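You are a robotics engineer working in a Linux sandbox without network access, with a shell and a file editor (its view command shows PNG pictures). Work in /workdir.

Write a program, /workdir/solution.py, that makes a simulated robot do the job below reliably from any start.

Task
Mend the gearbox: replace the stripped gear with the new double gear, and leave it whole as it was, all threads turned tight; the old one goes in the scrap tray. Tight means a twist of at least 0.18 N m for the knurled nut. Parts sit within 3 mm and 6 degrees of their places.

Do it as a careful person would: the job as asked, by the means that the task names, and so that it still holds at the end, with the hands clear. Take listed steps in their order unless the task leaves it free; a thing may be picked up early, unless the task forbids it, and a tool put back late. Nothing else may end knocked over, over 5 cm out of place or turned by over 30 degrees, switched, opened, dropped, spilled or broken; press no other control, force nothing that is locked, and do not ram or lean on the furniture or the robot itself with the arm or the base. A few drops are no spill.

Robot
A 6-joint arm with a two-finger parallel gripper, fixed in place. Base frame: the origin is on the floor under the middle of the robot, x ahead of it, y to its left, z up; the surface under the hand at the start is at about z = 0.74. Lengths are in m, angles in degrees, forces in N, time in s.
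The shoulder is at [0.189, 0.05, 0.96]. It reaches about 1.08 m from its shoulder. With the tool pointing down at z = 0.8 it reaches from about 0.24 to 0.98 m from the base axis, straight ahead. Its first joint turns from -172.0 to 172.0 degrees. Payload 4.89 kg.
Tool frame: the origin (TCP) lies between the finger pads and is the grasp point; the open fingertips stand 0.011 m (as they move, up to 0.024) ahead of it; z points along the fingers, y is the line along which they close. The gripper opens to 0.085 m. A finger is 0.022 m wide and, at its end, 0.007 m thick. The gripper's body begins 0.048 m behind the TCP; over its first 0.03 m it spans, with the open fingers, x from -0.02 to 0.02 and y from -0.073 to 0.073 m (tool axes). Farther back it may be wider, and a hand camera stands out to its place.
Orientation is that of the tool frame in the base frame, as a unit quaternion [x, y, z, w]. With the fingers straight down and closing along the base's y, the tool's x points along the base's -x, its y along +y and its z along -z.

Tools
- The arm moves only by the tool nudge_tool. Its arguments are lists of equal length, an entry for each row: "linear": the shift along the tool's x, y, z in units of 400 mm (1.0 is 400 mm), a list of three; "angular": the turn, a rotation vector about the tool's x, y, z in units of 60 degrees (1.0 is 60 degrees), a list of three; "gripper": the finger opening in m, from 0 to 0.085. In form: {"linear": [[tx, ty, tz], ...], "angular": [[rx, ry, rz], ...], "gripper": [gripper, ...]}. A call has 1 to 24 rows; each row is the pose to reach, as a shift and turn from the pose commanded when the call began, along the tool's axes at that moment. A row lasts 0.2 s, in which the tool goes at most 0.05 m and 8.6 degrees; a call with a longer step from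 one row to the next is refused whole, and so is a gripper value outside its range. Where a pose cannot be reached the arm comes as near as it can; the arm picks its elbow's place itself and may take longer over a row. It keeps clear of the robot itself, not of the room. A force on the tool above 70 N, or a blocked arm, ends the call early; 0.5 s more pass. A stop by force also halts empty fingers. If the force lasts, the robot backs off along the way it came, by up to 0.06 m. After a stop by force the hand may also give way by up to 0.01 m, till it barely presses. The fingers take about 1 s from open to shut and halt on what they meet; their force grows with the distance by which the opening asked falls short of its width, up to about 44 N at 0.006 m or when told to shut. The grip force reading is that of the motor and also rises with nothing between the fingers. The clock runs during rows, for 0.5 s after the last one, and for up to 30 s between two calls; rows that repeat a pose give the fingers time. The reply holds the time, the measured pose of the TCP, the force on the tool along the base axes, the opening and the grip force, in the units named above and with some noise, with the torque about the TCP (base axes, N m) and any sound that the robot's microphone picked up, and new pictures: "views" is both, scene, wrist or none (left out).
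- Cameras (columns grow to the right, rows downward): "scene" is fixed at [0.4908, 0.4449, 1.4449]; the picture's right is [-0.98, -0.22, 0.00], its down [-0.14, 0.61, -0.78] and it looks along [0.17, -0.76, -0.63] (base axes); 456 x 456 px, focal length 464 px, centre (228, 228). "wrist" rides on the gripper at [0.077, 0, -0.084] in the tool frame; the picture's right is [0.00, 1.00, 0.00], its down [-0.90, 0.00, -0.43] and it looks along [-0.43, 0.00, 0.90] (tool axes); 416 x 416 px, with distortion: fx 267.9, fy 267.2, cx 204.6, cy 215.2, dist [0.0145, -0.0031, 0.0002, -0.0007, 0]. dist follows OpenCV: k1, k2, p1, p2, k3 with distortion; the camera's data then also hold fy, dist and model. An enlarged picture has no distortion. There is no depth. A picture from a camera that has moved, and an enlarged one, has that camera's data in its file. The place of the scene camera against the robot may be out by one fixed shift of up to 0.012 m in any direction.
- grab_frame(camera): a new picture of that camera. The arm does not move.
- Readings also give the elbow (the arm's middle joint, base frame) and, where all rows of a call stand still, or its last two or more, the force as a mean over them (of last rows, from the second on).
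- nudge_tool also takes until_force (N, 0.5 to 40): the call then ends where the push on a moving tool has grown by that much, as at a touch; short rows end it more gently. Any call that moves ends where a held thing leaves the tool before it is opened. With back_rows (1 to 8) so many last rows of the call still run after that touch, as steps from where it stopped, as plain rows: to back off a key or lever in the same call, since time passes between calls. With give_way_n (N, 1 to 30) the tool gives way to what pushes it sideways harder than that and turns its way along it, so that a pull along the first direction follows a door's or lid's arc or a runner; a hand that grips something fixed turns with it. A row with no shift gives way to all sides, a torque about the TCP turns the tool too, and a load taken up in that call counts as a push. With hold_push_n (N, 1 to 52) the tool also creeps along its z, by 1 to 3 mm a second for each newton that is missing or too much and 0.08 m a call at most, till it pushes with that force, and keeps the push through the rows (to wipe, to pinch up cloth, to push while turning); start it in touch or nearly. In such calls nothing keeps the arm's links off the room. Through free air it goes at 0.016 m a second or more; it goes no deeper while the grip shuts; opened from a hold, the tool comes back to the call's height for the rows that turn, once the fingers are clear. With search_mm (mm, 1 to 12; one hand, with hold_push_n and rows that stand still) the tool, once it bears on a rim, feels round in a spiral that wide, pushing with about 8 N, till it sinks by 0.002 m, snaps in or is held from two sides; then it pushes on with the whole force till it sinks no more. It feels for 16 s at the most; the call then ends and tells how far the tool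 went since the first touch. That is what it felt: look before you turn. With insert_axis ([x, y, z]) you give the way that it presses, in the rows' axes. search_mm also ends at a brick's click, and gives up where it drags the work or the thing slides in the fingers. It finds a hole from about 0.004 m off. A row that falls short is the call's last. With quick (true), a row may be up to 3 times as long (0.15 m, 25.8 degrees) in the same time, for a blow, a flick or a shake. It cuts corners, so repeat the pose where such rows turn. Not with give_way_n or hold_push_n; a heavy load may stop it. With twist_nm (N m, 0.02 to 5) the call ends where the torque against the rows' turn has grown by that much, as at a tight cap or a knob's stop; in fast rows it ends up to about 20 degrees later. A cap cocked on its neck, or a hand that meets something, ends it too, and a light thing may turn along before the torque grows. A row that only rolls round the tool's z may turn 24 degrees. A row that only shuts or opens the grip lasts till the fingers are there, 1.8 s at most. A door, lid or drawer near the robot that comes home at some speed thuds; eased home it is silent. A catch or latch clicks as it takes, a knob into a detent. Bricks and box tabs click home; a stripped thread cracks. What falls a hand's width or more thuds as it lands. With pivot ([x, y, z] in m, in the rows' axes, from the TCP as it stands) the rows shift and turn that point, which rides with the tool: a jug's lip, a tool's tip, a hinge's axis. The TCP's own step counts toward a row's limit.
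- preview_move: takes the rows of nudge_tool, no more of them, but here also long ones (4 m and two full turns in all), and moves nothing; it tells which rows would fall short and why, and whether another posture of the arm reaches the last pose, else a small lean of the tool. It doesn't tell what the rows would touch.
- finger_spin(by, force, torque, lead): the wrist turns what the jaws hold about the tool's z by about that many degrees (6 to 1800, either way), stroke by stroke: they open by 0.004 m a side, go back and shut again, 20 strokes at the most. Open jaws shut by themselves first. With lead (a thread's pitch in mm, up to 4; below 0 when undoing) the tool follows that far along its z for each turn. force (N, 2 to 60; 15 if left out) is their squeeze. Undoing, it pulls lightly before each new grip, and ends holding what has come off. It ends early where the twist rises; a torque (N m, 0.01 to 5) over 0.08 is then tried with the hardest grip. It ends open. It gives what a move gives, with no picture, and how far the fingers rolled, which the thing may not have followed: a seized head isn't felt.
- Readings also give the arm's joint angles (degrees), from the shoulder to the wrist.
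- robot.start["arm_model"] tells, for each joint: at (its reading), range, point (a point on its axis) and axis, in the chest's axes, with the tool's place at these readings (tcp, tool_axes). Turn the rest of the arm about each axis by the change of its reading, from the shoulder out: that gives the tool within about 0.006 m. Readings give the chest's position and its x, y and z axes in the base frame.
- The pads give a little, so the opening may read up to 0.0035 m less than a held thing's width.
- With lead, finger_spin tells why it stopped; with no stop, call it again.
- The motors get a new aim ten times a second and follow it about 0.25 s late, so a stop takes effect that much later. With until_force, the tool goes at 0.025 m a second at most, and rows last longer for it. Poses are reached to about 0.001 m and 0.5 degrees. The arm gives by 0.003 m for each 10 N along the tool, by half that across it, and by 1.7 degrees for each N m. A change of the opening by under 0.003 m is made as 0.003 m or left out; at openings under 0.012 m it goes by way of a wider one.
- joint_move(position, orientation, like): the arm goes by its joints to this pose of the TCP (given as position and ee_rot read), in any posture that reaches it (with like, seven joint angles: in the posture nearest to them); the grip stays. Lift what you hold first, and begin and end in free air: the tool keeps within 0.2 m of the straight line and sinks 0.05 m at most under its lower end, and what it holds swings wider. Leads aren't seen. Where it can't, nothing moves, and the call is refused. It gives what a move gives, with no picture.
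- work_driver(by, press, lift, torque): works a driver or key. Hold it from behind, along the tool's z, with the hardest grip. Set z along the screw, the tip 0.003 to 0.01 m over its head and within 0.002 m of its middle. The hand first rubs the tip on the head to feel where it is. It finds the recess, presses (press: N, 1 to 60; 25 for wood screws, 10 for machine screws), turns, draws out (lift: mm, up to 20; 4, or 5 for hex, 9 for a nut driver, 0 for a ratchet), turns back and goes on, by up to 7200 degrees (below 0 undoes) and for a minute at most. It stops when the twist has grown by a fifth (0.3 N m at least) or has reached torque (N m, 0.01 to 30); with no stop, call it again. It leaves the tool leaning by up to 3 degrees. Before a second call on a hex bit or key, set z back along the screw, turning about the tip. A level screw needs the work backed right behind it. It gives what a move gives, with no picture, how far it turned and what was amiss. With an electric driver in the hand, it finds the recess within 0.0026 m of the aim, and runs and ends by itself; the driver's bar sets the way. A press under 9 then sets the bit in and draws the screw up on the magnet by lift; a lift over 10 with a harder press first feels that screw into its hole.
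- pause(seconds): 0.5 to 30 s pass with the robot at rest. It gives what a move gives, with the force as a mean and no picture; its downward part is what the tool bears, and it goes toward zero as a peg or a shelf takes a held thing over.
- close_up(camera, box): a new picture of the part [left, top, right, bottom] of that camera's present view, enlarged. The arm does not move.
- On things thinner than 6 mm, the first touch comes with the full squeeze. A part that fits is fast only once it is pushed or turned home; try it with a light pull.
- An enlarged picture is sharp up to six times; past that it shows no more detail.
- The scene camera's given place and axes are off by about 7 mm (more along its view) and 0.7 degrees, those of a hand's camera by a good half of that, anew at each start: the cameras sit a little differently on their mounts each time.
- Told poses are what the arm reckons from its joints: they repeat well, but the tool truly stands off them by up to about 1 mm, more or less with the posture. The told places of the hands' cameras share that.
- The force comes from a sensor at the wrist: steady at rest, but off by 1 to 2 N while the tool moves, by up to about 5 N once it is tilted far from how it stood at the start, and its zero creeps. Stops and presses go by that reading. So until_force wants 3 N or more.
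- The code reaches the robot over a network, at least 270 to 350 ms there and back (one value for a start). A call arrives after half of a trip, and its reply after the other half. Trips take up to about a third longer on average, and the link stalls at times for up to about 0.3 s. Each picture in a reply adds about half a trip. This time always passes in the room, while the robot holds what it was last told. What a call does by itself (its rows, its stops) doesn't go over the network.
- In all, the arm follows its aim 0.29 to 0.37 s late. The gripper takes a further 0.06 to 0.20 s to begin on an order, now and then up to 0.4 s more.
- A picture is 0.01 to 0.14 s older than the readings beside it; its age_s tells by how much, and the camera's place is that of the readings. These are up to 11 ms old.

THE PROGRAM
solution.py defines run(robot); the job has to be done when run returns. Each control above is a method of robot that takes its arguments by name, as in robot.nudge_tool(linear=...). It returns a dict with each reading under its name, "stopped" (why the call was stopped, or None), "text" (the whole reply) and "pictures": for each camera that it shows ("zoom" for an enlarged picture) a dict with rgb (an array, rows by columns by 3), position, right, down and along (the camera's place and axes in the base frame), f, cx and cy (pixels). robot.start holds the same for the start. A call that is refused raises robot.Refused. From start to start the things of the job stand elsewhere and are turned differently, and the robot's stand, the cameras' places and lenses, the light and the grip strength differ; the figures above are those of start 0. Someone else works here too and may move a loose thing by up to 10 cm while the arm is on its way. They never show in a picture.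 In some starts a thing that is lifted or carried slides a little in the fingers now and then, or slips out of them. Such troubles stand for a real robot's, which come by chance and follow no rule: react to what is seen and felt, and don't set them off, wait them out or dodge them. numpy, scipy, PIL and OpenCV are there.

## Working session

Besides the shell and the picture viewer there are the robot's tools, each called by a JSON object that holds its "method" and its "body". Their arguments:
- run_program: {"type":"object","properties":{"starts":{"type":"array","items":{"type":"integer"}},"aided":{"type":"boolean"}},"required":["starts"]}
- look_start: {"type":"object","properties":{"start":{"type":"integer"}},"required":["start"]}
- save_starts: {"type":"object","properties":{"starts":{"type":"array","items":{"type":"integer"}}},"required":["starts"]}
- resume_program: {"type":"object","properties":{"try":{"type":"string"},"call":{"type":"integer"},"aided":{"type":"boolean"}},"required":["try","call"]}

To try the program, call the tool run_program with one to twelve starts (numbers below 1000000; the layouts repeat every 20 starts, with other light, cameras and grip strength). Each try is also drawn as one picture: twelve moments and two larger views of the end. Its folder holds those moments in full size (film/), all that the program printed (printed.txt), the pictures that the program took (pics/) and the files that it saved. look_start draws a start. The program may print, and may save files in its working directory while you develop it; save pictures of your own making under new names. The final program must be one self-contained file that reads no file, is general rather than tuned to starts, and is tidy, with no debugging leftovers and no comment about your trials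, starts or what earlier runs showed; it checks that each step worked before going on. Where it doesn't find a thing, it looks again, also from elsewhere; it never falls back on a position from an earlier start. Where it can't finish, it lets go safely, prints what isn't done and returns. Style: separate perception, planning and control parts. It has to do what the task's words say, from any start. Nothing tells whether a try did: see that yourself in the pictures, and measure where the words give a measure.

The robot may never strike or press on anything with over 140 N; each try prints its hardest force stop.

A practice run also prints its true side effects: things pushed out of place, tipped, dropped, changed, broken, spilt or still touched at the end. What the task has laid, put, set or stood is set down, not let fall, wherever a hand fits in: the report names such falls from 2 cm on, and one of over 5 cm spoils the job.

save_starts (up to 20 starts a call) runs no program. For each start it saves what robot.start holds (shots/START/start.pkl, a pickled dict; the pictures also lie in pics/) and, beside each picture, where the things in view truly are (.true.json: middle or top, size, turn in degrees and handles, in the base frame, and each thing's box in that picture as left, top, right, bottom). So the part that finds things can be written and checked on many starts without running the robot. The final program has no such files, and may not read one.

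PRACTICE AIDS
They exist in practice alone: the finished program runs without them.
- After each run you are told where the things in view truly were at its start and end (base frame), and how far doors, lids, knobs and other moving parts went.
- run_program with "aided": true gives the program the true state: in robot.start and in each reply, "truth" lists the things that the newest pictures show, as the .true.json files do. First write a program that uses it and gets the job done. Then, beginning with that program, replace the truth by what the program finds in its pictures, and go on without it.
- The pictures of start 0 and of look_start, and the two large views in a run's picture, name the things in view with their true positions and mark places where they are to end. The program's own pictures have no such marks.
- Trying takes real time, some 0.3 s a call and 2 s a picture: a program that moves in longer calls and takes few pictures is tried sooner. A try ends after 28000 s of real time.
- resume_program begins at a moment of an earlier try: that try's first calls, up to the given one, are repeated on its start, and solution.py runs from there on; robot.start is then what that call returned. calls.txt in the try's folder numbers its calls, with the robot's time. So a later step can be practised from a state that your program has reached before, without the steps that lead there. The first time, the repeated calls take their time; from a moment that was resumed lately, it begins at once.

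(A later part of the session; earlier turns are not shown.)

```bash
cd /workdir && cat src/a_model.py && cat src/b_see.py
```

```text
"""Mend the gearbox: take it apart, swap the stripped gear for the new one, put it together again.

The file has five parts: geometry and part models, perception, planning, control, and the job.
Lengths are in metres and angles in radians, unless a name or a unit says otherwise.
"""
import contextlib
import itertools

import cv2
import numpy as np
from scipy.ndimage import map_coordinates
from scipy.optimize import least_squares
from scipy.spatial.transform import Rotation

MM = 1e-3
DEG = np.pi / 180
UP = np.array([0.0, 0.0, 1.0])


class Trouble(Exception):
    """The job cannot be finished; the message says why."""


class Setback(Trouble):
    """An attempt has failed, and may be made again after a fresh look."""


# ======================================================================================
# Geometry and part models
# ======================================================================================

class Pose:
    """A rigid transform."""

    def __init__(self, p=(0.0, 0.0, 0.0), rot=None):
        self.p = np.array(p, float)
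        self.rot = Rotation.identity() if rot is None else rot

    def __mul__(self, other):
        return Pose(self.apply(other.p), self.rot * other.rot)

    def inv(self):
        return Pose(-self.rot.inv().apply(self.p), self.rot.inv())

    def apply(self, points):
        return np.asarray(points, float) @ self.rot.as_matrix().T + self.p

    def shifted(self, shift):
        return Pose(self.p + shift, self.rot)

    def raised(self, height):
        return self.shifted(UP * height)

    def at_height(self, z):
        return self.raised(z - self.p[2])

    def varied(self, change):
        """Shifted by change[:3] and turned about its own origin by change[3:6], in outer axes."""
        return Pose(self.p + change[:3], Rotation.from_rotvec(change[3:6]) * self.rot)

    def change_to(self, other):
        return np.append(other.p - self.p, (other.rot * self.rot.inv()).as_rotvec())

    def is_near(self, other, distance, angle):
        change = self.change_to(other)
        return np.linalg.norm(change[:3]) < distance and np.linalg.norm(change[3:]) < angle

    def turned(self, angle):
        return self.varied([0, 0, 0, 0, 0, angle])

    @property
    def yaw(self):
        x = self.rot.apply([1, 0, 0])
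        return np.arctan2(x[1], x[0])

    @property
    def tilt(self):
        return np.arccos(np.clip(self.rot.apply(UP)[2], -1, 1))


def level(p, yaw=0.0):
    return Pose(p, Rotation.from_euler("z", yaw))


def wrap(angle, period=2 * np.pi):
    return (angle + period / 2) % period - period / 2


def heading(angle):
    return np.array([np.cos(angle), np.sin(angle), 0.0])


def apart(a, b):
    """Horizontal distance between two points."""
    return float(np.hypot(a[0] - b[0], a[1] - b[1]))


def beyond(pose, size, points):
    """How far points lie outside a level rectangle, seen from above; negative inside it."""
    return (np.abs(pose.inv().apply(points)[..., :2]) - size / 2).max(axis=-1)


def circle(radius, x=0.0, corners=32):
    angle = np.arange(corners) * 2 * np.pi / corners
    return np.column_stack([x + radius * np.cos(angle), radius * np.sin(angle)])


def rectangle(length, width, corner=0.0):
    outline = []
    for quarter, (sx, sy) in enumerate([(1, 1), (-1, 1), (-1, -1), (1, -1)]):
        for angle in (quarter + np.linspace(0, 1, 4 if corner else 1)) * np.pi / 2:
            outline.append([sx * (length / 2 - corner) + corner * np.cos(angle),
                            sy * (width / 2 - corner) + corner * np.sin(angle)])
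    return np.array(outline)


def toothed_wheel(teeth, bottom, top):
    """The prisms of a spur gear of module 2 mm, with one tooth along x."""
    pitch = teeth * MM
    tooth = pitch * np.array([1, 0]) + MM * np.array(
        [[-2.7, -1.25], [0, -1.1], [1.9, -0.35], [1.9, 0.35], [0, 1.1], [-2.7, 1.25]])
    prisms = [(circle(pitch - 2.5 * MM, corners=2 * teeth), bottom, top)]
    for angle in np.arange(teeth) * 2 * np.pi / teeth:
        c, s = np.cos(angle), np.sin(angle)
        prisms.append((tooth @ [[c, s], [-s, c]], bottom + 0.5 * MM, top - 0.7 * MM))
    return prisms


def stretch(outline, bottom, top):
    """The corners of an upright prism."""
    return np.vstack([np.column_stack([outline, np.full(len(outline), z)]) for z in (bottom, top)])


def edge_points(outline, z, spacing):
    """Points along a counter-clockwise outline at height z, with the outward normal at each."""
    rows = []
    for a, b in zip(outline, np.roll(outline, -1, axis=0)):
        length = np.linalg.norm(b - a)
        count = max(1, round(length / spacing))
        for share in (np.arange(count) + 0.5) / count:
            rows.append([*(a + share * (b - a)), z, (b - a)[1] / length, (a - b)[0] / length, 0.0])
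    return np.array(rows)


def spread(solids, cell):
    """Points all over convex point sets, about one to a cell."""
    points = np.vstack([np.linspace(a, b, 2 + int(np.linalg.norm(b - a) / cell))
                        for solid in solids for a, b in itertools.combinations(solid, 2)])
    corners = np.vstack(solids)
    return np.vstack([corners, points[np.unique(np.rint(points / cell), axis=0, return_index=True)[1]]])


class Shape:
    """A part as convex upright prisms, origin in the middle of its underside, holes in its top.
    `bulk` is a rougher form of it, whose first prism gives the footprint."""

    def __init__(self, prisms, period, spacing, holes=(), bulk=None):
        bulk = bulk or prisms
        self.solids = [stretch(*prism) for prism in prisms]
        self.bulk = [stretch(*prism) for prism in bulk]
        self.corners = np.vstack(self.bulk)
        self.footprint = bulk[0][0]
        self.area = cv2.contourArea(self.footprint.astype(np.float32))
        self.radius = np.linalg.norm(self.footprint, axis=1).max()
        self.height = self.corners[:, 2].max()
        self.waist = (bulk[0][1] + bulk[0][2]) / 2      # height of the middle of its widest prism
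        self.period = period        # turn after which the outline repeats; 0 for a round one
        self.oblong = period == np.pi
        self.edges = np.vstack([edge_points(outline, z, spacing)
                                for outline, bottom, top in prisms for z in {bottom, top}])
        self.rims = np.vstack([edge_points(hole[::-1], self.height, spacing) for hole in holes]
                              or [np.zeros((0, 6))])

    def surroundings(self, pose, margin):
        """Points that enclose the part with a margin."""
        length, width = np.abs(self.footprint).max(axis=0) + margin
        outline = rectangle(2 * length, 2 * width) if self.oblong else circle(length)
        return pose.apply(stretch(outline, 0, self.height))

    def upper_faces(self, pose):
        """The corners of each face of a box-like part that looks upwards."""
        up = pose.rot.inv().apply(UP)
        return [pose.apply(self.corners[along > along.max() - 1 * MM])
                for along in (self.corners * np.sign(up)).T[np.abs(up) > 0.35]]


BIG_TEETH, SMALL_TEETH = 26, 10
BIG_PITCH, SMALL_PITCH = 2 * np.pi / BIG_TEETH, 2 * np.pi / SMALL_TEETH


def gear_shape(core, hub, height):
    """A wheel with a hub on it, whose radius is `hub` with its teeth, if any, and `core` without."""
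    return Shape(toothed_wheel(BIG_TEETH, 0, 8 * MM) + [(circle(core), 8 * MM, height)],
                 BIG_PITCH, 1.2 * MM, [circle(3.25 * MM)],
                 [(circle(27 * MM, corners=24), 0, 8 * MM), (circle(hub, corners=12), 8 * MM, height)])


BOARD_SIZE = np.array([588, 328]) * MM      # of its teal face
BOARD_THICKNESS = 10 * MM
FIXTURE_HEIGHT = 10 * MM                    # of the pegs and rails on it

# Places in the gearbox: origin in the middle of the top of its plate, x towards the output gear.
PLATE_SIZE = np.array([170, 74]) * MM
PLATE_ABOVE_BOARD = 35 * MM
STUD_X = 73 * MM
STUD_TOP = 41 * MM
AXLE_TOP = 31.5 * MM
PINION_TOP = np.array([-40.0, 0, 12]) * MM
DOUBLE_SEAT = np.array([-3.7, 0, 3]) * MM
OUTPUT_SEAT = np.array([32.6, 0, 13]) * MM
BRIDGE_SEAT = np.array([0.0, 0, 25]) * MM
NUT_SEATS = [np.array([side * STUD_X, 0, 33 * MM]) for side in (1, -1)]
GEARBOX_TOP = 47 * MM
THREAD_PITCH_MM = 1.0
NUT_TURNS = 6                   # from where a nut's thread catches to its seat

PLATE_SHAPE = Shape([(rectangle(*PLATE_SIZE), -0.5 * MM, -0.5 * MM)], np.pi, 3 * MM)
DOUBLE_SHAPE = gear_shape(7.5 * MM, 11 * MM, 20 * MM)
OUTPUT_SHAPE = gear_shape(7 * MM, 7 * MM, 26 * MM)
NUT_SHAPE = Shape([(circle(12.7 * MM, corners=64), 4 * MM, 14 * MM), (circle(6 * MM), 0, 4 * MM)],
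                  0, 1.2 * MM, [circle(3.3 * MM)],
                  [(circle(12.9 * MM, corners=20), 4 * MM, 14 * MM), (circle(6.5 * MM, corners=12), 0, 4 * MM)])
BRIDGE_SHAPE = Shape([(rectangle(168 * MM, 28 * MM, 5 * MM), 0, 8 * MM)], np.pi, 1.5 * MM,
                     [circle(7.3 * MM, OUTPUT_SEAT[0]), circle(3.25 * MM, DOUBLE_SEAT[0], 16),
                      circle(3.5 * MM, STUD_X, 16), circle(3.5 * MM, -STUD_X, 16)])
TRAY_SIZE = np.array([120, 100]) * MM
TRAY_SHAPE = Shape([(rectangle(*TRAY_SIZE, 8 * MM), 0, 26 * MM)], np.pi, 3 * MM)
TRAY_FLOOR = 4 * MM
TRAY_SOLIDS = [stretch(rectangle(*TRAY_SIZE), 0, TRAY_FLOOR)] + [
    stretch(rectangle(*(TRAY_SIZE - np.abs(side) * (TRAY_SIZE - 4 * MM))) + side * (TRAY_SIZE / 2 - 2 * MM),
            0, TRAY_SHAPE.height) for side in np.array([[1, 0], [-1, 0], [0, 1], [0, -1]])]

# The fixed parts of the gearbox: what is under the plate, the plate with its pins, the motor pinion.
GEARBOX_BASE = stretch(rectangle(*PLATE_SIZE), -PLATE_ABOVE_BOARD, -6 * MM)
GEARBOX_METAL = [stretch(rectangle(*PLATE_SIZE), -6 * MM, 0)] + [
    stretch(circle(radius, x, 12), 0, top)
    for x, shoulder, tip in ((STUD_X, BRIDGE_SEAT[2], STUD_TOP), (-STUD_X, BRIDGE_SEAT[2], STUD_TOP),
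                             (OUTPUT_SEAT[0], OUTPUT_SEAT[2], AXLE_TOP), (DOUBLE_SEAT[0], DOUBLE_SEAT[2], AXLE_TOP))
    for radius, top in ((6 * MM, shoulder), (3 * MM, tip))]
MOTOR_PINION = stretch(circle(12 * MM, PINION_TOP[0], 12), 0, PINION_TOP[2])

# What may stand above the plate and hide its edges.
GEARBOX_WORKS = [stretch(rectangle(174 * MM, 30 * MM), 0, GEARBOX_TOP),
                 stretch(circle(29 * MM, DOUBLE_SEAT[0]), 0, 12 * MM),
                 stretch(circle(29 * MM, OUTPUT_SEAT[0]), 12 * MM, 22 * MM)]

# The hand, in the tool frame.
TOOL_DOWN = Rotation.from_euler("x", np.pi)     # fingers down, camera on the side of +x
FULL_OPENING = 85 * MM


def fingertip(opening):
    """How far the fingertips stand ahead of the TCP."""
    return np.interp(opening, np.array([0, 14, 26, 40, 56, 70, 85]) * MM,
                     np.array([23.6, 24.0, 23.5, 22.3, 19.5, 15.8, 10.6]) * MM)


def hand_solids(opening):
    """Convex point sets that cover the fingers, their links and the gripper's body."""
    tip, half = fingertip(opening), opening / 2

    def slab(width, inner, outer, z):
        return [[x, y, z] for x in (-width, width) for y in (inner, outer)]

    finger = np.array(slab(11.5 * MM, half - 0.3 * MM, half + 8.5 * MM, tip + 0.5 * MM)
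                      + slab(11.5 * MM, half - 0.3 * MM, half + 15 * MM, tip - 12 * MM)
                      + slab(13 * MM, half - 0.3 * MM, half + 18 * MM, tip - 40 * MM))
    link = np.array(slab(19 * MM, half, half + 20 * MM, tip - 33 * MM)
                    + slab(20 * MM, half + 20 * MM, half + 40 * MM, tip - 50 * MM)
                    + slab(20 * MM, 8 * MM, 75 * MM, -70 * MM))
    body = np.array(slab(21 * MM, -40 * MM, 40 * MM, -47 * MM) + slab(38 * MM, -45 * MM, 45 * MM, -75 * MM))
    return [finger, link, finger * [1, -1, 1], link * [1, -1, 1], body]


def hand_pose(position, yaw, lean=0.0):
    """Fingers down with the camera towards `yaw`, then the fingers swung away from it by `lean`."""
    return Pose(position, Rotation.from_euler("z", yaw) * TOOL_DOWN * Rotation.from_euler("y", -lean))


def backed_off(tool, distance):
    return tool * Pose([0, 0, -distance])


def slant(tool):
    """How far the fingers are from pointing straight down."""
    return np.pi - tool.tilt

# ======================================================================================
# Perception
# ======================================================================================

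GOOD_FIT = 0.55         # share of a part's outline that has to agree with its pose


class Colour:
    """How a material looks: a range of hue, saturation and value, or any value below `gloom`; and a
    mix of red, green and blue that is higher on it than around it, or with `either_way` just different."""

    def __init__(self, mix, hue=(0, 360), saturation=(0, 1), value=(0.12, np.inf), gloom=0, either_way=False):
        self.mix, self.either_way = np.array(mix, np.float32), either_way
        self.hue, self.saturation, self.value, self.gloom = hue, saturation, value, gloom

    def mask(self, picture):
        h, s, v = np.moveaxis(picture.hsv, -1, 0)
        within = ((h - self.hue[0]) % 360 <= self.hue[1] - self.hue[0]) \
            & (s >= self.saturation[0]) & (s <= self.saturation[1]) & (v >= self.value[0]) & (v <= self.value[1])
        return (within | (v < self.gloom)) & picture.clear

    def contrast(self, picture):
        return cv2.GaussianBlur(picture.rgb @ self.mix, (0, 0), 0.9)

    def strength(self, fall):
        """How much a fall of the contrast, going off the part, speaks for an edge."""
        return np.abs(fall) if self.either_way else fall


TEAL = Colour([-1, 0.5, 0.5], hue=(168, 209), saturation=(0.3, 1))
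METAL = Colour([1, -0.3, -0.3], saturation=(0, 0.28), value=(0.3, np.inf))
GREEN = Colour([0, 1, -1], hue=(95, 162), saturation=(0.33, 1))
BLUE = Colour([0, -1, 1], hue=(208, 240), saturation=(0.42, 1))
ORANGE = Colour([1, 0, -1], hue=(11, 34), saturation=(0.42, 1))
BRASS = Colour([0.5, 0.5, -1], hue=(34, 65), saturation=(0.4, 1))
RED = Colour([1, -1, 0], hue=(-20, 11), saturation=(0.33, 1))
BLACK = Colour([0, -0.5, -0.5], saturation=(0, 0.33), value=(0, 0.53), gloom=0.2)
DULL = Colour([0, -0.5, -0.5], saturation=(0, 0.33), value=(0, 0.68))
GREY = Colour([1, -0.3, -0.3], saturation=(0, 0.28))
BRIGHT = Colour([0.33, 0.33, 0.33])
ANY_SHADE = Colour([0.33, 0.33, 0.33], either_way=True)
BOARD_RGB = np.array([62, 115, 134])        # the board under neutral light


def told_camera(shot):
    axes = np.column_stack([shot["right"], shot["down"], shot["along"]])
    return Pose(shot["position"], Rotation.from_matrix(axes))


class Picture:
    """A picture without distortion. `mount` corrects the camera's told pose and `gains` its colours;
    `blockers` are convex point sets, such as the hand, behind which nothing is seen."""

    def __init__(self, shot, mount=Pose(), blockers=(), gains=1.0):
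        self.rgb = (np.asarray(shot["rgb"], float) * gains).astype(np.float32)
        self.hsv = cv2.cvtColor(cv2.GaussianBlur(self.rgb, (0, 0), 0.7) / 255, cv2.COLOR_RGB2HSV)
        self.focal = shot["f"]
        self.centre = np.array([shot["cx"], shot["cy"]]) - 0.5
< truncated lines 346-520 >
...utline, rims = visible_edges(picture, shape, pose, hidden_by)
        self.picture, self.scale, self.expected = picture, picture.scale(pose.p), len(outline)
        rows = [np.zeros((0, 8))]
        for edges, look, on_outline in ((outline, colour, 1), (rims, BRIGHT, 0)):
            if len(edges) and (on_outline or holes):
                pixels, normals = project_edges(picture, pose, edges)
                found, fall = find_edges(picture, look, pixels, normals, max(reach * self.scale, 1.5))
                strong = fall > max(2.5, 0.2 * np.percentile(fall, 75))
                rows.append(np.column_stack([edges[:, :3], found, normals,
                                             np.full(len(edges), on_outline)])[strong])
        rows = np.vstack(rows)
        self.points, self.found, self.normals = rows[:, :3], rows[:, 3:5], rows[:, 5:7]
        self.on_outline = rows[:, 7] > 0

    def errors(self, pose, swell=0.0, camera=None):
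        """Distances from the part's edges to those found; glare makes an outline `swell`."""
        pixels = self.picture.project(pose.apply(self.points), camera)
        return np.sum((self.found - pixels) * self.normals, axis=1) / self.scale - swell * self.on_outline

    def residuals(self, pose, swell, camera=None, slack=0.15 * MM):
        """Weighted errors that pay little heed to stray edges."""
        errors = self.errors(pose, swell, camera) / slack
        weight = np.sqrt(60 / max(len(errors), 60)) * slack / (0.15 * MM)
        return weight * np.sign(errors) * np.sqrt(np.log1p(errors ** 2))

    def agreement(self, pose, swell, camera=None):
        """The share of the expected outline that is there."""
        close = np.abs(self.errors(pose, swell, camera)) < max(0.35 * MM, 0.8 / self.scale)
        return np.sum(close & self.on_outline) / max(self.expected, 20)


def align(picture, shape, colour, guess, reach, hidden_by=()):
    """The shift across the picture and the turn that lay the part's outline best on the edges."""
    image = colour.contrast(picture)
    slope_v, slope_u = np.gradient(image)
    scale = picture.scale(guess.p)
    steps = np.arange(-reach, reach + 1e-9, max(0.4 * MM, 1 / scale)) * scale
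    shifts = np.array(list(itertools.product(steps, steps)))
    turns = {0: [0.0], np.pi: np.arange(-4, 4.1, 0.8) * DEG}.get(
        shape.period, np.linspace(-0.5, 0.5, 8, endpoint=False) * shape.period)
    best = (-np.inf, guess)
    for turn in turns:
        pose = guess.turned(turn)
        outline = visible_edges(picture, shape, pose, hidden_by)[0]
        if len(outline) < 10:
            continue
        pixels, normals = project_edges(picture, pose, outline[::max(1, len(outline) // 150)])
        at = pixels[None] + shifts[:, None]
        fall = -sample(slope_u, at, 0) * normals[:, 0] - sample(slope_v, at, 0) * normals[:, 1]
        scores = np.tanh(colour.strength(fall) / 8).mean(axis=1)
        if scores.max() > best[0]:
            steer = np.column_stack([picture.project(pose.p + axis * MM) - picture.project(pose.p)
                                     for axis in np.eye(3)[:2]]) / MM
            best = (scores.max(), pose.shifted([*np.linalg.solve(steer, shifts[scores.argmax()]), 0]))
    return best[1]


def fit(picture, shape, colour, guess, reach, height_play=0.0, hinge=(0, 0, 0), hidden_by=(), holes=True):
    """The pose of a part from its edges, and the share of its outline that agrees with that pose.
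    Its height is that of the guess, give or take the play; it may tilt a little about the hinge's direction."""
    start = align(picture, shape, colour, guess, reach, hidden_by)
    spin = start.rot.apply(UP) * bool(shape.period)

    def unpack(y):
        turn = y[3] * 3 * DEG * np.array(hinge) + y[4] * 5 * DEG * spin
        return start.varied([y[0] * reach, y[1] * reach, y[2] * height_play, *turn]), y[5] * 0.15 * MM

    x = np.zeros(6)
    for search in np.array([1.5, 1.0, 0.6, 0.6]) * MM:
        matches = Matches(picture, shape, colour, unpack(x)[0], search, hidden_by, holes)
        x = least_squares(lambda y: np.append(matches.residuals(*unpack(y), slack=search / 3), y), x).x
    return unpack(x)[0], matches.agreement(*unpack(x))


def tooth_phase(picture, colour, top, teeth=SMALL_TEETH):
    """The direction of one tooth of a small gear, from the pattern of its top face."""
    angle = np.arange(240) * 2 * np.pi / 240
    ring = np.array([[top + radius * heading(a) for a in angle] for radius in np.arange(8.5, 11, 0.5) * MM])
    pixels = picture.project(ring)
    values, seen = sample(colour.contrast(picture), pixels), sample(picture.clear, pixels, 0)
    values = (values - np.sum(values * seen) / max(seen.sum(), 1)) * seen
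    return np.angle(np.sum(values * np.exp(1j * teeth * angle))) / teeth


def measure_flat(picture, shape, colour, near):
    """The pose of a part that rests level near a point, or None. Its x runs towards the big hole
    of the bridge, and along both a big and a small tooth of a double gear."""
    for guess in find_footprints(picture, shape, colour.mask(picture), near[2], near, 25 * MM):
        if shape is BRIDGE_SHAPE:
            hole, metal = stretch(circle(5 * MM, OUTPUT_SEAT[0]), shape.height, shape.height), METAL.mask(picture)
            guess = min((guess, guess.turned(np.pi)), key=lambda g: metal[picture.draw([g.apply(hole)])].sum())
        pose, agreement = fit(picture, shape, colour, guess, 4 * MM)
        if agreement > GOOD_FIT:
            if shape is DOUBLE_SHAPE:
                small = tooth_phase(picture, BRIGHT, pose.apply([0, 0, shape.height]))
                pose = min((pose.turned(k * BIG_PITCH) for k in range(BIG_TEETH // 2)),
                           key=lambda p: abs(wrap(p.yaw - small, SMALL_PITCH)))
            return pose
    return None


def measure_held(picture, shape, colour, guess, hinge):
    """The pose of a part in fingers that close along `hinge`, or None. One picture tells little
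    about its height, so that is kept as expected unless the part has plainly slid."""
    pose, agreement = fit(picture, shape, colour, guess, 5 * MM, hinge=hinge)
    if agreement < 0.75 or np.linalg.norm(np.cross(pose.p - guess.p, hinge)) > 1.3 * MM:
        pose, agreement = fit(picture, shape, colour, guess, 5 * MM, 3 * MM, hinge)
    return pose if agreement > GOOD_FIT else None


def gearbox_works(frame):
    return [frame.apply(solid) for solid in GEARBOX_WORKS]


def find_gearbox(picture, board):
    """The pose of the gearbox's plate, x along it either way, in a picture of the board; or None."""
    mask = board_mask(picture, board) & picture.clear & ~TEAL.mask(picture) & ~RED.mask(picture)
    for guess in find_footprints(picture, PLATE_SHAPE, mask, board.p[2] + PLATE_ABOVE_BOARD, board.p, 0.3, 0.35):
        pose, agreement = fit(picture, PLATE_SHAPE, METAL, guess, 10 * MM, 3 * MM, hidden_by=gearbox_works(guess))
        if agreement > GOOD_FIT:
            return pose.at_height(guess.p[2])
    return None


def face_output_gear(picture, frame):
    """The frame with its x towards the blue gear, or None if that is not plain to see."""
    blue = BLUE.mask(picture)
    frames = [frame, frame.turned(np.pi)]
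    shares = [blue[picture.draw([OUTPUT_SHAPE.surroundings(f * Pose(OUTPUT_SEAT), 0)])].mean() for f in frames]
    return frames[np.argmax(shares)] if max(shares) > 0.05 + 2 * min(shares) else None


def find_tray(picture, board, last=None):
    """The pose of the scrap tray or None; it is sought first where it was last."""
    if last is not None:
        pose, agreement = fit(picture, TRAY_SHAPE, RED, last, 12 * MM)
        if agreement > 0.8:
            return pose
    for guess in find_footprints(picture, TRAY_SHAPE, RED.mask(picture), board.p[2], board.p, 0.42, 0.45):
        pose, agreement = fit(picture, TRAY_SHAPE, RED, guess, 12 * MM)
        return pose if agreement > GOOD_FIT else guess
    return None


def find_fixtures(picture, board, things):
    """Prisms round whatever stands on the board besides the known things."""
    known = picture.draw([solid for _, solid in things], grow=4)
    strange = board_mask(picture, board, 8 * MM) & picture.clear & ~TEAL.mask(picture) & ~known
    z = board.p[2]
    return [stretch(picture.cast(z + FIXTURE_HEIGHT / 2, cv2.convexHull(patch.astype(np.int32))[:, 0])[:, :2],
                    z, z + FIXTURE_HEIGHT) for patch in patches(strange) if len(patch) >= 3]


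def calibrate(pictures, frame):
    """The hand camera's true place on its mount, and the gearbox's pose, from pictures of the
    plate taken with the hand turned different ways. Also gives the worst picture's agreement."""
    plays = np.array([8 * MM] * 3 + [1 * DEG] * 3 + [20 * MM] * 2 + [0.01 * MM] + [0.3 * DEG] * 2
                     + [5 * DEG] + [0.3 * MM] * len(pictures))
    starts = [align(picture, PLATE_SHAPE, METAL, frame, 20 * MM, gearbox_works(frame)) for picture in pictures]
    matches = [Matches(picture, PLATE_SHAPE, METAL, start, 4 * MM, gearbox_works(start))
               for picture, start in zip(pictures, starts)]

    def unpack(y):
        return Pose().varied(y[:6] * plays[:6]), frame.varied(y[6:12] * plays[6:12]), (y * plays)[12:]

    def residuals(y, slack):
        mount, pose, swells = unpack(y)
        return np.concatenate([y] + [m.residuals(pose, swell, m.picture.told * mount, slack)
                                     for m, swell in zip(matches, swells)])

    x = np.zeros(len(plays))
    for search in np.array([12, 4, 2, 1, 1]) * MM:
        x = least_squares(residuals, x, args=(search / 4,)).x
        mount, pose, swells = unpack(x)
        for picture in pictures:
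            picture.camera = picture.told * mount
        matches = [Matches(picture, PLATE_SHAPE, METAL, pose, min(search, 3 * MM), gearbox_works(pose))
                   for picture in pictures]
    return mount, level(pose.p, pose.yaw), min(m.agreement(pose, s) for m, s in zip(matches, swells))


def evidence(picture, colour, board, things, z):
    """For each pixel, whether a part of a colour, at about height z, is there (1) or is not (-1).
    It is 0 on thin lines, and where a known thing, given as (colour, solid), looks alike or may hide it."""
    on_board, seen = board_mask(picture, board, 3 * MM), colour.mask(picture)
    margin = max(2, round(1.5 * MM * picture.scale(picture.cast(z, picture.centre))))
    alike = ~on_board & (colour is METAL)
    for look, solid in sorted(things, key=lambda thing: thing[1][:, 2].max()):
        same = look is colour or (look is GREY and colour in (METAL, BLACK))
        alike[picture.draw([solid], grow=margin * same)] = same
    hidden = picture.draw([solid for _, solid in things if solid[:, 2].max() > z]) | ~picture.clear
    if colour is BLACK:         # its faces may shine
        seen |= GREY.mask(picture) & on_board & ~picture.draw([solid for _, solid in things], grow=margin)
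        hidden |= DULL.mask(picture)
    stout = cv2.morphologyEx((seen & ~alike).astype(np.uint8), cv2.MORPH_OPEN, disc(margin))
    return stout.astype(np.float32) - (~seen & ~hidden)


def shows(picture, signs, shape, pose):
    """Whether the evidence in a picture leaves a part at its pose."""
    return signs[picture.draw([pose.apply(solid) for solid in shape.bulk])].sum() >= 0


def find_blobs(picture, signs, shape, z):
    """The middles of the patches of evidence that might be a part, as pixel positions."""
    found = [(patch.mean(axis=0), len(patch)) for patch in patches(signs > 0)]
    return [pixel for pixel, size in found if 0.12 < size / picture.scale(picture.cast(z, pixel)) ** 2 / shape.area < 3]


def climb(merit, x, steps):
    """The local maximum of a function by steps along each axis, which halve when none gains."""
    best = merit(x)
    for _ in range(5):
        gained = True
        while gained:
            gained = False
            for step in (*np.diag(steps)[steps > 0], *-np.diag(steps)[steps > 0]):
                value = merit(x + step)
                if value > best:
                    best, x, gained = value, x + step, True
        steps = steps / 2
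    return best, x


def locate(pictures, shape, colour, board, things, near):
    """The pose of a part that may lie any way up near a point, from its silhouettes; or None."""
    floor, across = board.p[2], np.arange(-30, 31, 3) * MM
    grid = np.array(list(itertools.product(near[0] + across, near[1] + across, floor + np.arange(-6, 88, 3) * MM)))
    votes = [sample(cv2.GaussianBlur(evidence(picture, colour, board, things, floor).clip(0), (0, 0),
                                     10 * MM * picture.scale(near)), picture.project(grid)) for picture in pictures]
    middle = grid[(np.sum(votes, axis=0) - np.max(votes, axis=0)).argmax()]
    views = [(picture, evidence(picture, colour, board, things, middle[2])) for picture in pictures]
    areas = [shape.area * picture.scale(middle) ** 2 * len(views) for picture in pictures]

    def posed(x):
        return Pose(x[:3], Rotation.from_euler("ZYX", x[3:])) * Pose([0, 0, -shape.waist])

    def covered(pose, grow=0):
        solids = [pose.apply(solid) for solid in shape.bulk]
        for picture, signs in views:
            mask = picture.draw(solids, grow=round(grow * picture.scale(middle)))
            if colour is METAL and not grow:        # its sides may mirror the board
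                yield np.where(picture.draw(shape.upper_faces(pose))[mask], signs[mask], signs[mask].clip(-0.2))
            else:
                yield signs[mask]

    def merit(x):
        pose = posed(x)
        gap = (pose.apply(shape.corners)[:, 2].min() - floor) / MM
        sunk = max(-gap - 0.7, 0) * (beyond(board, BOARD_SIZE, pose.p) < 0)
        unlikely = 0.05 * sunk + 0.012 * np.clip(gap - 0.7, 0, 3) + 0.01 * pose.tilt / np.pi
        return sum(signs.sum() / area for signs, area in zip(covered(pose), areas)) - unlikely

    if shape.oblong:
        turns = itertools.product(range(0, 180, 6), (-20, 0, 20), (-45, 0, 45))
    else:
        turns = itertools.product(range(0, 360, 45), (25, 55, 90, 125, 155), [0])
    starts = sorted((np.append(middle, np.array(turn) * DEG) for turn in turns), key=merit)[-6:]
    starts += [np.array([*middle[:2], floor + shape.waist, starts[-1][3], 0, 0]),
               np.array([*middle[:2], floor + shape.height - shape.waist, starts[-1][3], np.pi, 0])]
    steps = np.array([3 * MM] * 3 + [12 * DEG] * 2 + [12 * DEG * shape.oblong])
    pose = posed(max((climb(merit, start, steps) for start in starts), key=lambda peak: peak[0])[1])
    inside, around = (np.concatenate(list(covered(pose, grow))) for grow in (0, 5 * MM))
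    witnesses = sum(signs.sum() > 0.25 * area / len(views) for signs, area in zip(covered(pose), areas))
    if witnesses < 2 or inside.sum() < 0.6 * np.abs(inside).sum() or around.sum() > 1.15 * inside.sum():
        return None
    if shape.oblong and pose.tilt > np.pi / 2:
        pose = pose * Pose([0, 0, shape.height], TOOL_DOWN)
    return pose
```

```bash
cd /workdir && sed -n 55,240p src/b_see.py
```

```text
    def __init__(self, shot, mount=Pose(), blockers=(), gains=1.0):
        self.rgb = (np.asarray(shot["rgb"], float) * gains).astype(np.float32)
        self.hsv = cv2.cvtColor(cv2.GaussianBlur(self.rgb, (0, 0), 0.7) / 255, cv2.COLOR_RGB2HSV)
        self.focal = shot["f"]
        self.centre = np.array([shot["cx"], shot["cy"]]) - 0.5
        self.told = told_camera(shot)
        self.camera = self.told * mount
        self.clear = ~self.draw(blockers, grow=2)

    def project(self, points, camera=None):
        camera = camera or self.camera
        local = (points - camera.p) @ camera.rot.as_matrix()
        return local[..., :2] / np.maximum(local[..., 2:], 5 * MM) * self.focal + self.centre

    def cast(self, z, pixels=None):
        """The points at height z that pixels show; all pixels if none are given."""
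        if pixels is None:
            pixels = np.moveaxis(np.indices(self.clear.shape)[::-1], 0, -1)
        flat = (pixels - self.centre) / self.focal
        rays = np.concatenate([flat, np.ones_like(flat[..., :1])], axis=-1) @ self.camera.rot.as_matrix().T
        return self.camera.p + rays * (z - self.camera.p[2]) / np.minimum(rays[..., 2:], -1e-3)

    def scale(self, point):
        """Pixels per metre at a point."""
        return self.focal / max(self.camera.inv().apply(point)[2], 0.02)

    def draw(self, solids, grow=0, fine=1):
        """The mask of convex point sets, `fine` times as large as the picture."""
        canvas = np.zeros(np.array(self.rgb.shape[:2]) * fine, np.uint8)
        for solid in solids:
            fill(canvas, (self.project(solid) + 0.5) * fine - 0.5)
        if grow:
            canvas = cv2.dilate(canvas, np.ones((2 * grow + 1,) * 2, np.uint8))
        return canvas > 0


def fill(canvas, pixels, value=1.0):
    """Paints the convex hull of pixel positions (column, row)."""
    hull = cv2.convexHull(np.rint(np.clip(pixels, -3e4, 3e4) * 8).astype(np.int32))
    return cv2.fillConvexPoly(canvas, hull, float(value), shift=3)


def disc(radius):
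    return cv2.getStructuringElement(cv2.MORPH_ELLIPSE, (2 * radius + 1,) * 2)


def patches(mask):
    """The pixel positions (column, row) of each connected patch of a mask, the largest first."""
    _, labels, stats, _ = cv2.connectedComponentsWithStats(mask.astype(np.uint8))
    largest = 1 + np.argsort(-stats[1:, cv2.CC_STAT_AREA])[:40]
    return [np.argwhere(labels == label)[:, ::-1] for label in largest]


def sample(image, pixels, order=1):
    """The image's values at pixel positions (column, row); 0 outside it."""
    return map_coordinates(np.asarray(image, np.float32), [pixels[..., 1], pixels[..., 0]], order=order)


class Plan:
    """A grid on a horizontal plane, onto which pictures are laid out as seen from above."""

    def __init__(self, centre, half, z, cell):
        self.cell = cell
        steps = np.arange(-round(half / cell), round(half / cell) + 1) * cell
        x, y = np.meshgrid(centre[0] + steps, centre[1] + steps)
        self.points = np.stack([x, y, np.full_like(x, z)], axis=-1)

    def cells(self, points):
        """The (column, row) positions of points on the grid."""
        return (points[..., :2] - self.points[0, 0, :2]) / self.cell

    def read(self, image, points):
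        """The values of an image on the grid at points; those of its border outside it."""
        cells = np.clip(np.rint(self.cells(points)).astype(int), 0, len(image) - 1)
        return image[cells[..., 1], cells[..., 0]]

    def lay(self, picture, mask):
        return sample(mask, picture.project(self.points))

    def stamp(self, outline, yaw, size):
        """A footprint, turned by yaw, as a square image of 2 * size + 1 cells."""
        corners = level([0, 0, 0], yaw).apply(stretch(outline, 0, 0))[:, :2] / self.cell + size
        return fill(np.zeros((2 * size + 1,) * 2, np.float32), corners)


def total(image, stamp):
    """At each cell, the sum of the image under the stamp."""
    return cv2.filter2D(np.asarray(image, np.float32), -1, stamp, borderType=cv2.BORDER_CONSTANT)


def find_board(picture, z):
    """The pose of the teal project board (x along its length) or None, and whether all of it is seen."""
    plan = Plan([0.5, 0.0], 1.2, z, 4 * MM)
    teal = (plan.lay(picture, TEAL.mask(picture)) > 0.5).astype(np.uint8)
    found = patches(cv2.morphologyEx(teal, cv2.MORPH_OPEN, np.ones((5, 5), np.uint8)))
    if not found or len(found[0]) * plan.cell ** 2 < 0.15 * BOARD_SIZE.prod():
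        return None, False
    points = plan.points[found[0][:, 1], found[0][:, 0], :2]
    centre, (length, width), angle = cv2.minAreaRect(points.astype(np.float32))
    whole = np.abs(np.sort([length, width])[::-1] - BOARD_SIZE).max() < 30 * MM
    return level([*centre, z], (angle + (90 if width > length else 0)) * DEG), whole


def board_mask(picture, board, margin=0.0):
    return beyond(board, BOARD_SIZE, picture.cast(board.p[2])) < -margin


def white_balance(picture, board):
    """Gains that give the board its neutral colour. Red, of which it has little, follows the others."""
    gains = BOARD_RGB / np.median(picture.rgb[board_mask(picture, board) & TEAL.mask(picture)], axis=0)
    return np.array([gains.mean(), *gains[1:]])


def find_footprints(picture, shape, mask, z, centre, reach, least=0.55):
    """Rough level poses of a part that rests at height z near `centre`, best first: the places
    where its footprint is filled by the mask and the ring around it is not."""
    cell = np.clip(shape.radius / 25, 1 * MM, 2 * MM)
    plan = Plan(centre, reach + shape.radius + 10 * MM, z + shape.waist, cell)
    filled, seen = plan.lay(picture, mask), plan.lay(picture, picture.clear)
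    size = round((shape.radius + 10 * MM) / cell)
    yaws = np.arange(0, 180, 4) * DEG if shape.oblong else [0.0]
    scores = []
    for yaw in yaws:
        inner = plan.stamp(shape.footprint, yaw, size)
        outer = cv2.dilate(inner, disc(round(8 * MM / cell))) - inner
        inside = total(filled, inner) / np.maximum(total(seen, inner), 0.7 * inner.sum())
        around = total(filled, outer) / np.maximum(total(seen, outer), 0.3 * outer.sum())
        scores.append(inside - around)
    best, best_yaw = np.max(scores, axis=0), np.argmax(scores, axis=0)
    best[np.linalg.norm(plan.points[..., :2] - centre[:2], axis=-1) > reach] = -1
    found = []
    while best.max() > least and len(found) < 4:
        at = np.unravel_index(best.argmax(), best.shape)
        found.append(level([*plan.points[at][:2], z], yaws[best_yaw[at]]))
        best[np.linalg.norm(plan.points - plan.points[at], axis=-1) < shape.radius] = -1
    return found


def project_edges(picture, pose, edges):
    """Pixel positions of a part's edge points, and the unit normals there that point off the part."""
    points, outward = edges[:, :3], edges[:, 3:] * 0.1 * MM
    pixels = picture.project(pose.apply(points))
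    along = picture.project(pose.apply(points + np.cross(UP, outward))) - pixels
    normals = along[:, ::-1] * [1, -1] / np.maximum(np.linalg.norm(along, axis=1, keepdims=True), 1e-9)
    side = np.sum((picture.project(pose.apply(points + outward)) - pixels) * normals, axis=1)
    return pixels, normals * np.where(side < 0, -1, 1)[:, None]


def visible_edges(picture, shape, pose, hidden_by=()):
    """The edge points that lie on the part's outline in the picture, and those of its holes' rims."""
    body = picture.draw([pose.apply(solid) for solid in shape.solids], fine=3)
    clear = picture.clear & ~picture.draw(hidden_by, grow=1)
    clear[:3], clear[-3:], clear[:, :3], clear[:, -3:] = False, False, False, False
    pixels, normals = project_edges(picture, pose, shape.edges)
    outline = sample(clear, pixels, 0) > 0
    for distance in (1.0, 2.5):
        outline &= sample(body, (pixels + distance * normals) * 3 + 1, 0) == 0
    rims = sample(clear, picture.project(pose.apply(shape.rims[:, :3])), 0) > 0
    return shape.edges[outline], shape.rims[rims]


def find_edges(picture, colour, pixels, normals, reach):
    """Where the strongest edge of a colour lies along each normal, and how strong it is."""
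    image = colour.contrast(picture)
    steps = np.arange(-np.ceil(reach) - 0.5, np.ceil(reach) + 0.6, 0.5)
    line = pixels[:, None] + steps[None, :, None] * normals[:, None]
    across = (normals[:, ::-1] * [1, -1])[:, None]
    profile = np.mean([sample(image, line + k * across) for k in (-1, 0, 1)], axis=0)
    fall = colour.strength(profile[:, :-2] - profile[:, 2:])
    peak = fall.argmax(axis=1).clip(1, fall.shape[1] - 2)
    a, b, c = (fall[np.arange(len(peak)), peak + k] for k in (-1, 0, 1))
    offset = steps[peak + 1] + 0.25 * np.clip((a - c) / np.minimum(a - 2 * b + c, -1e-6), -2, 2)
    return pixels + offset[:, None] * normals, b


class Matches:
    """Edge points of a part, each paired with the nearest edge of the right kind in a picture."""

    def __init__(self, picture, shape, colour, pose, reach, hidden_by=(), holes=True):
        outline, rims = visible_edges(picture, shape, pose, hidden_by)
        self.picture, self.scale, self.expected = picture, picture.scale(pose.p), len(outline)
        rows = [np.zeros((0, 8))]
        for edges, look, on_outline in ((outline, colour, 1), (rims, BRIGHT, 0)):
            if len(edges) and (on_outline or holes):
                pixels, normals = project_edges(picture, pose, edges)
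                found, fall = find_edges(picture, look, pixels, normals, max(reach * self.scale, 1.5))
```

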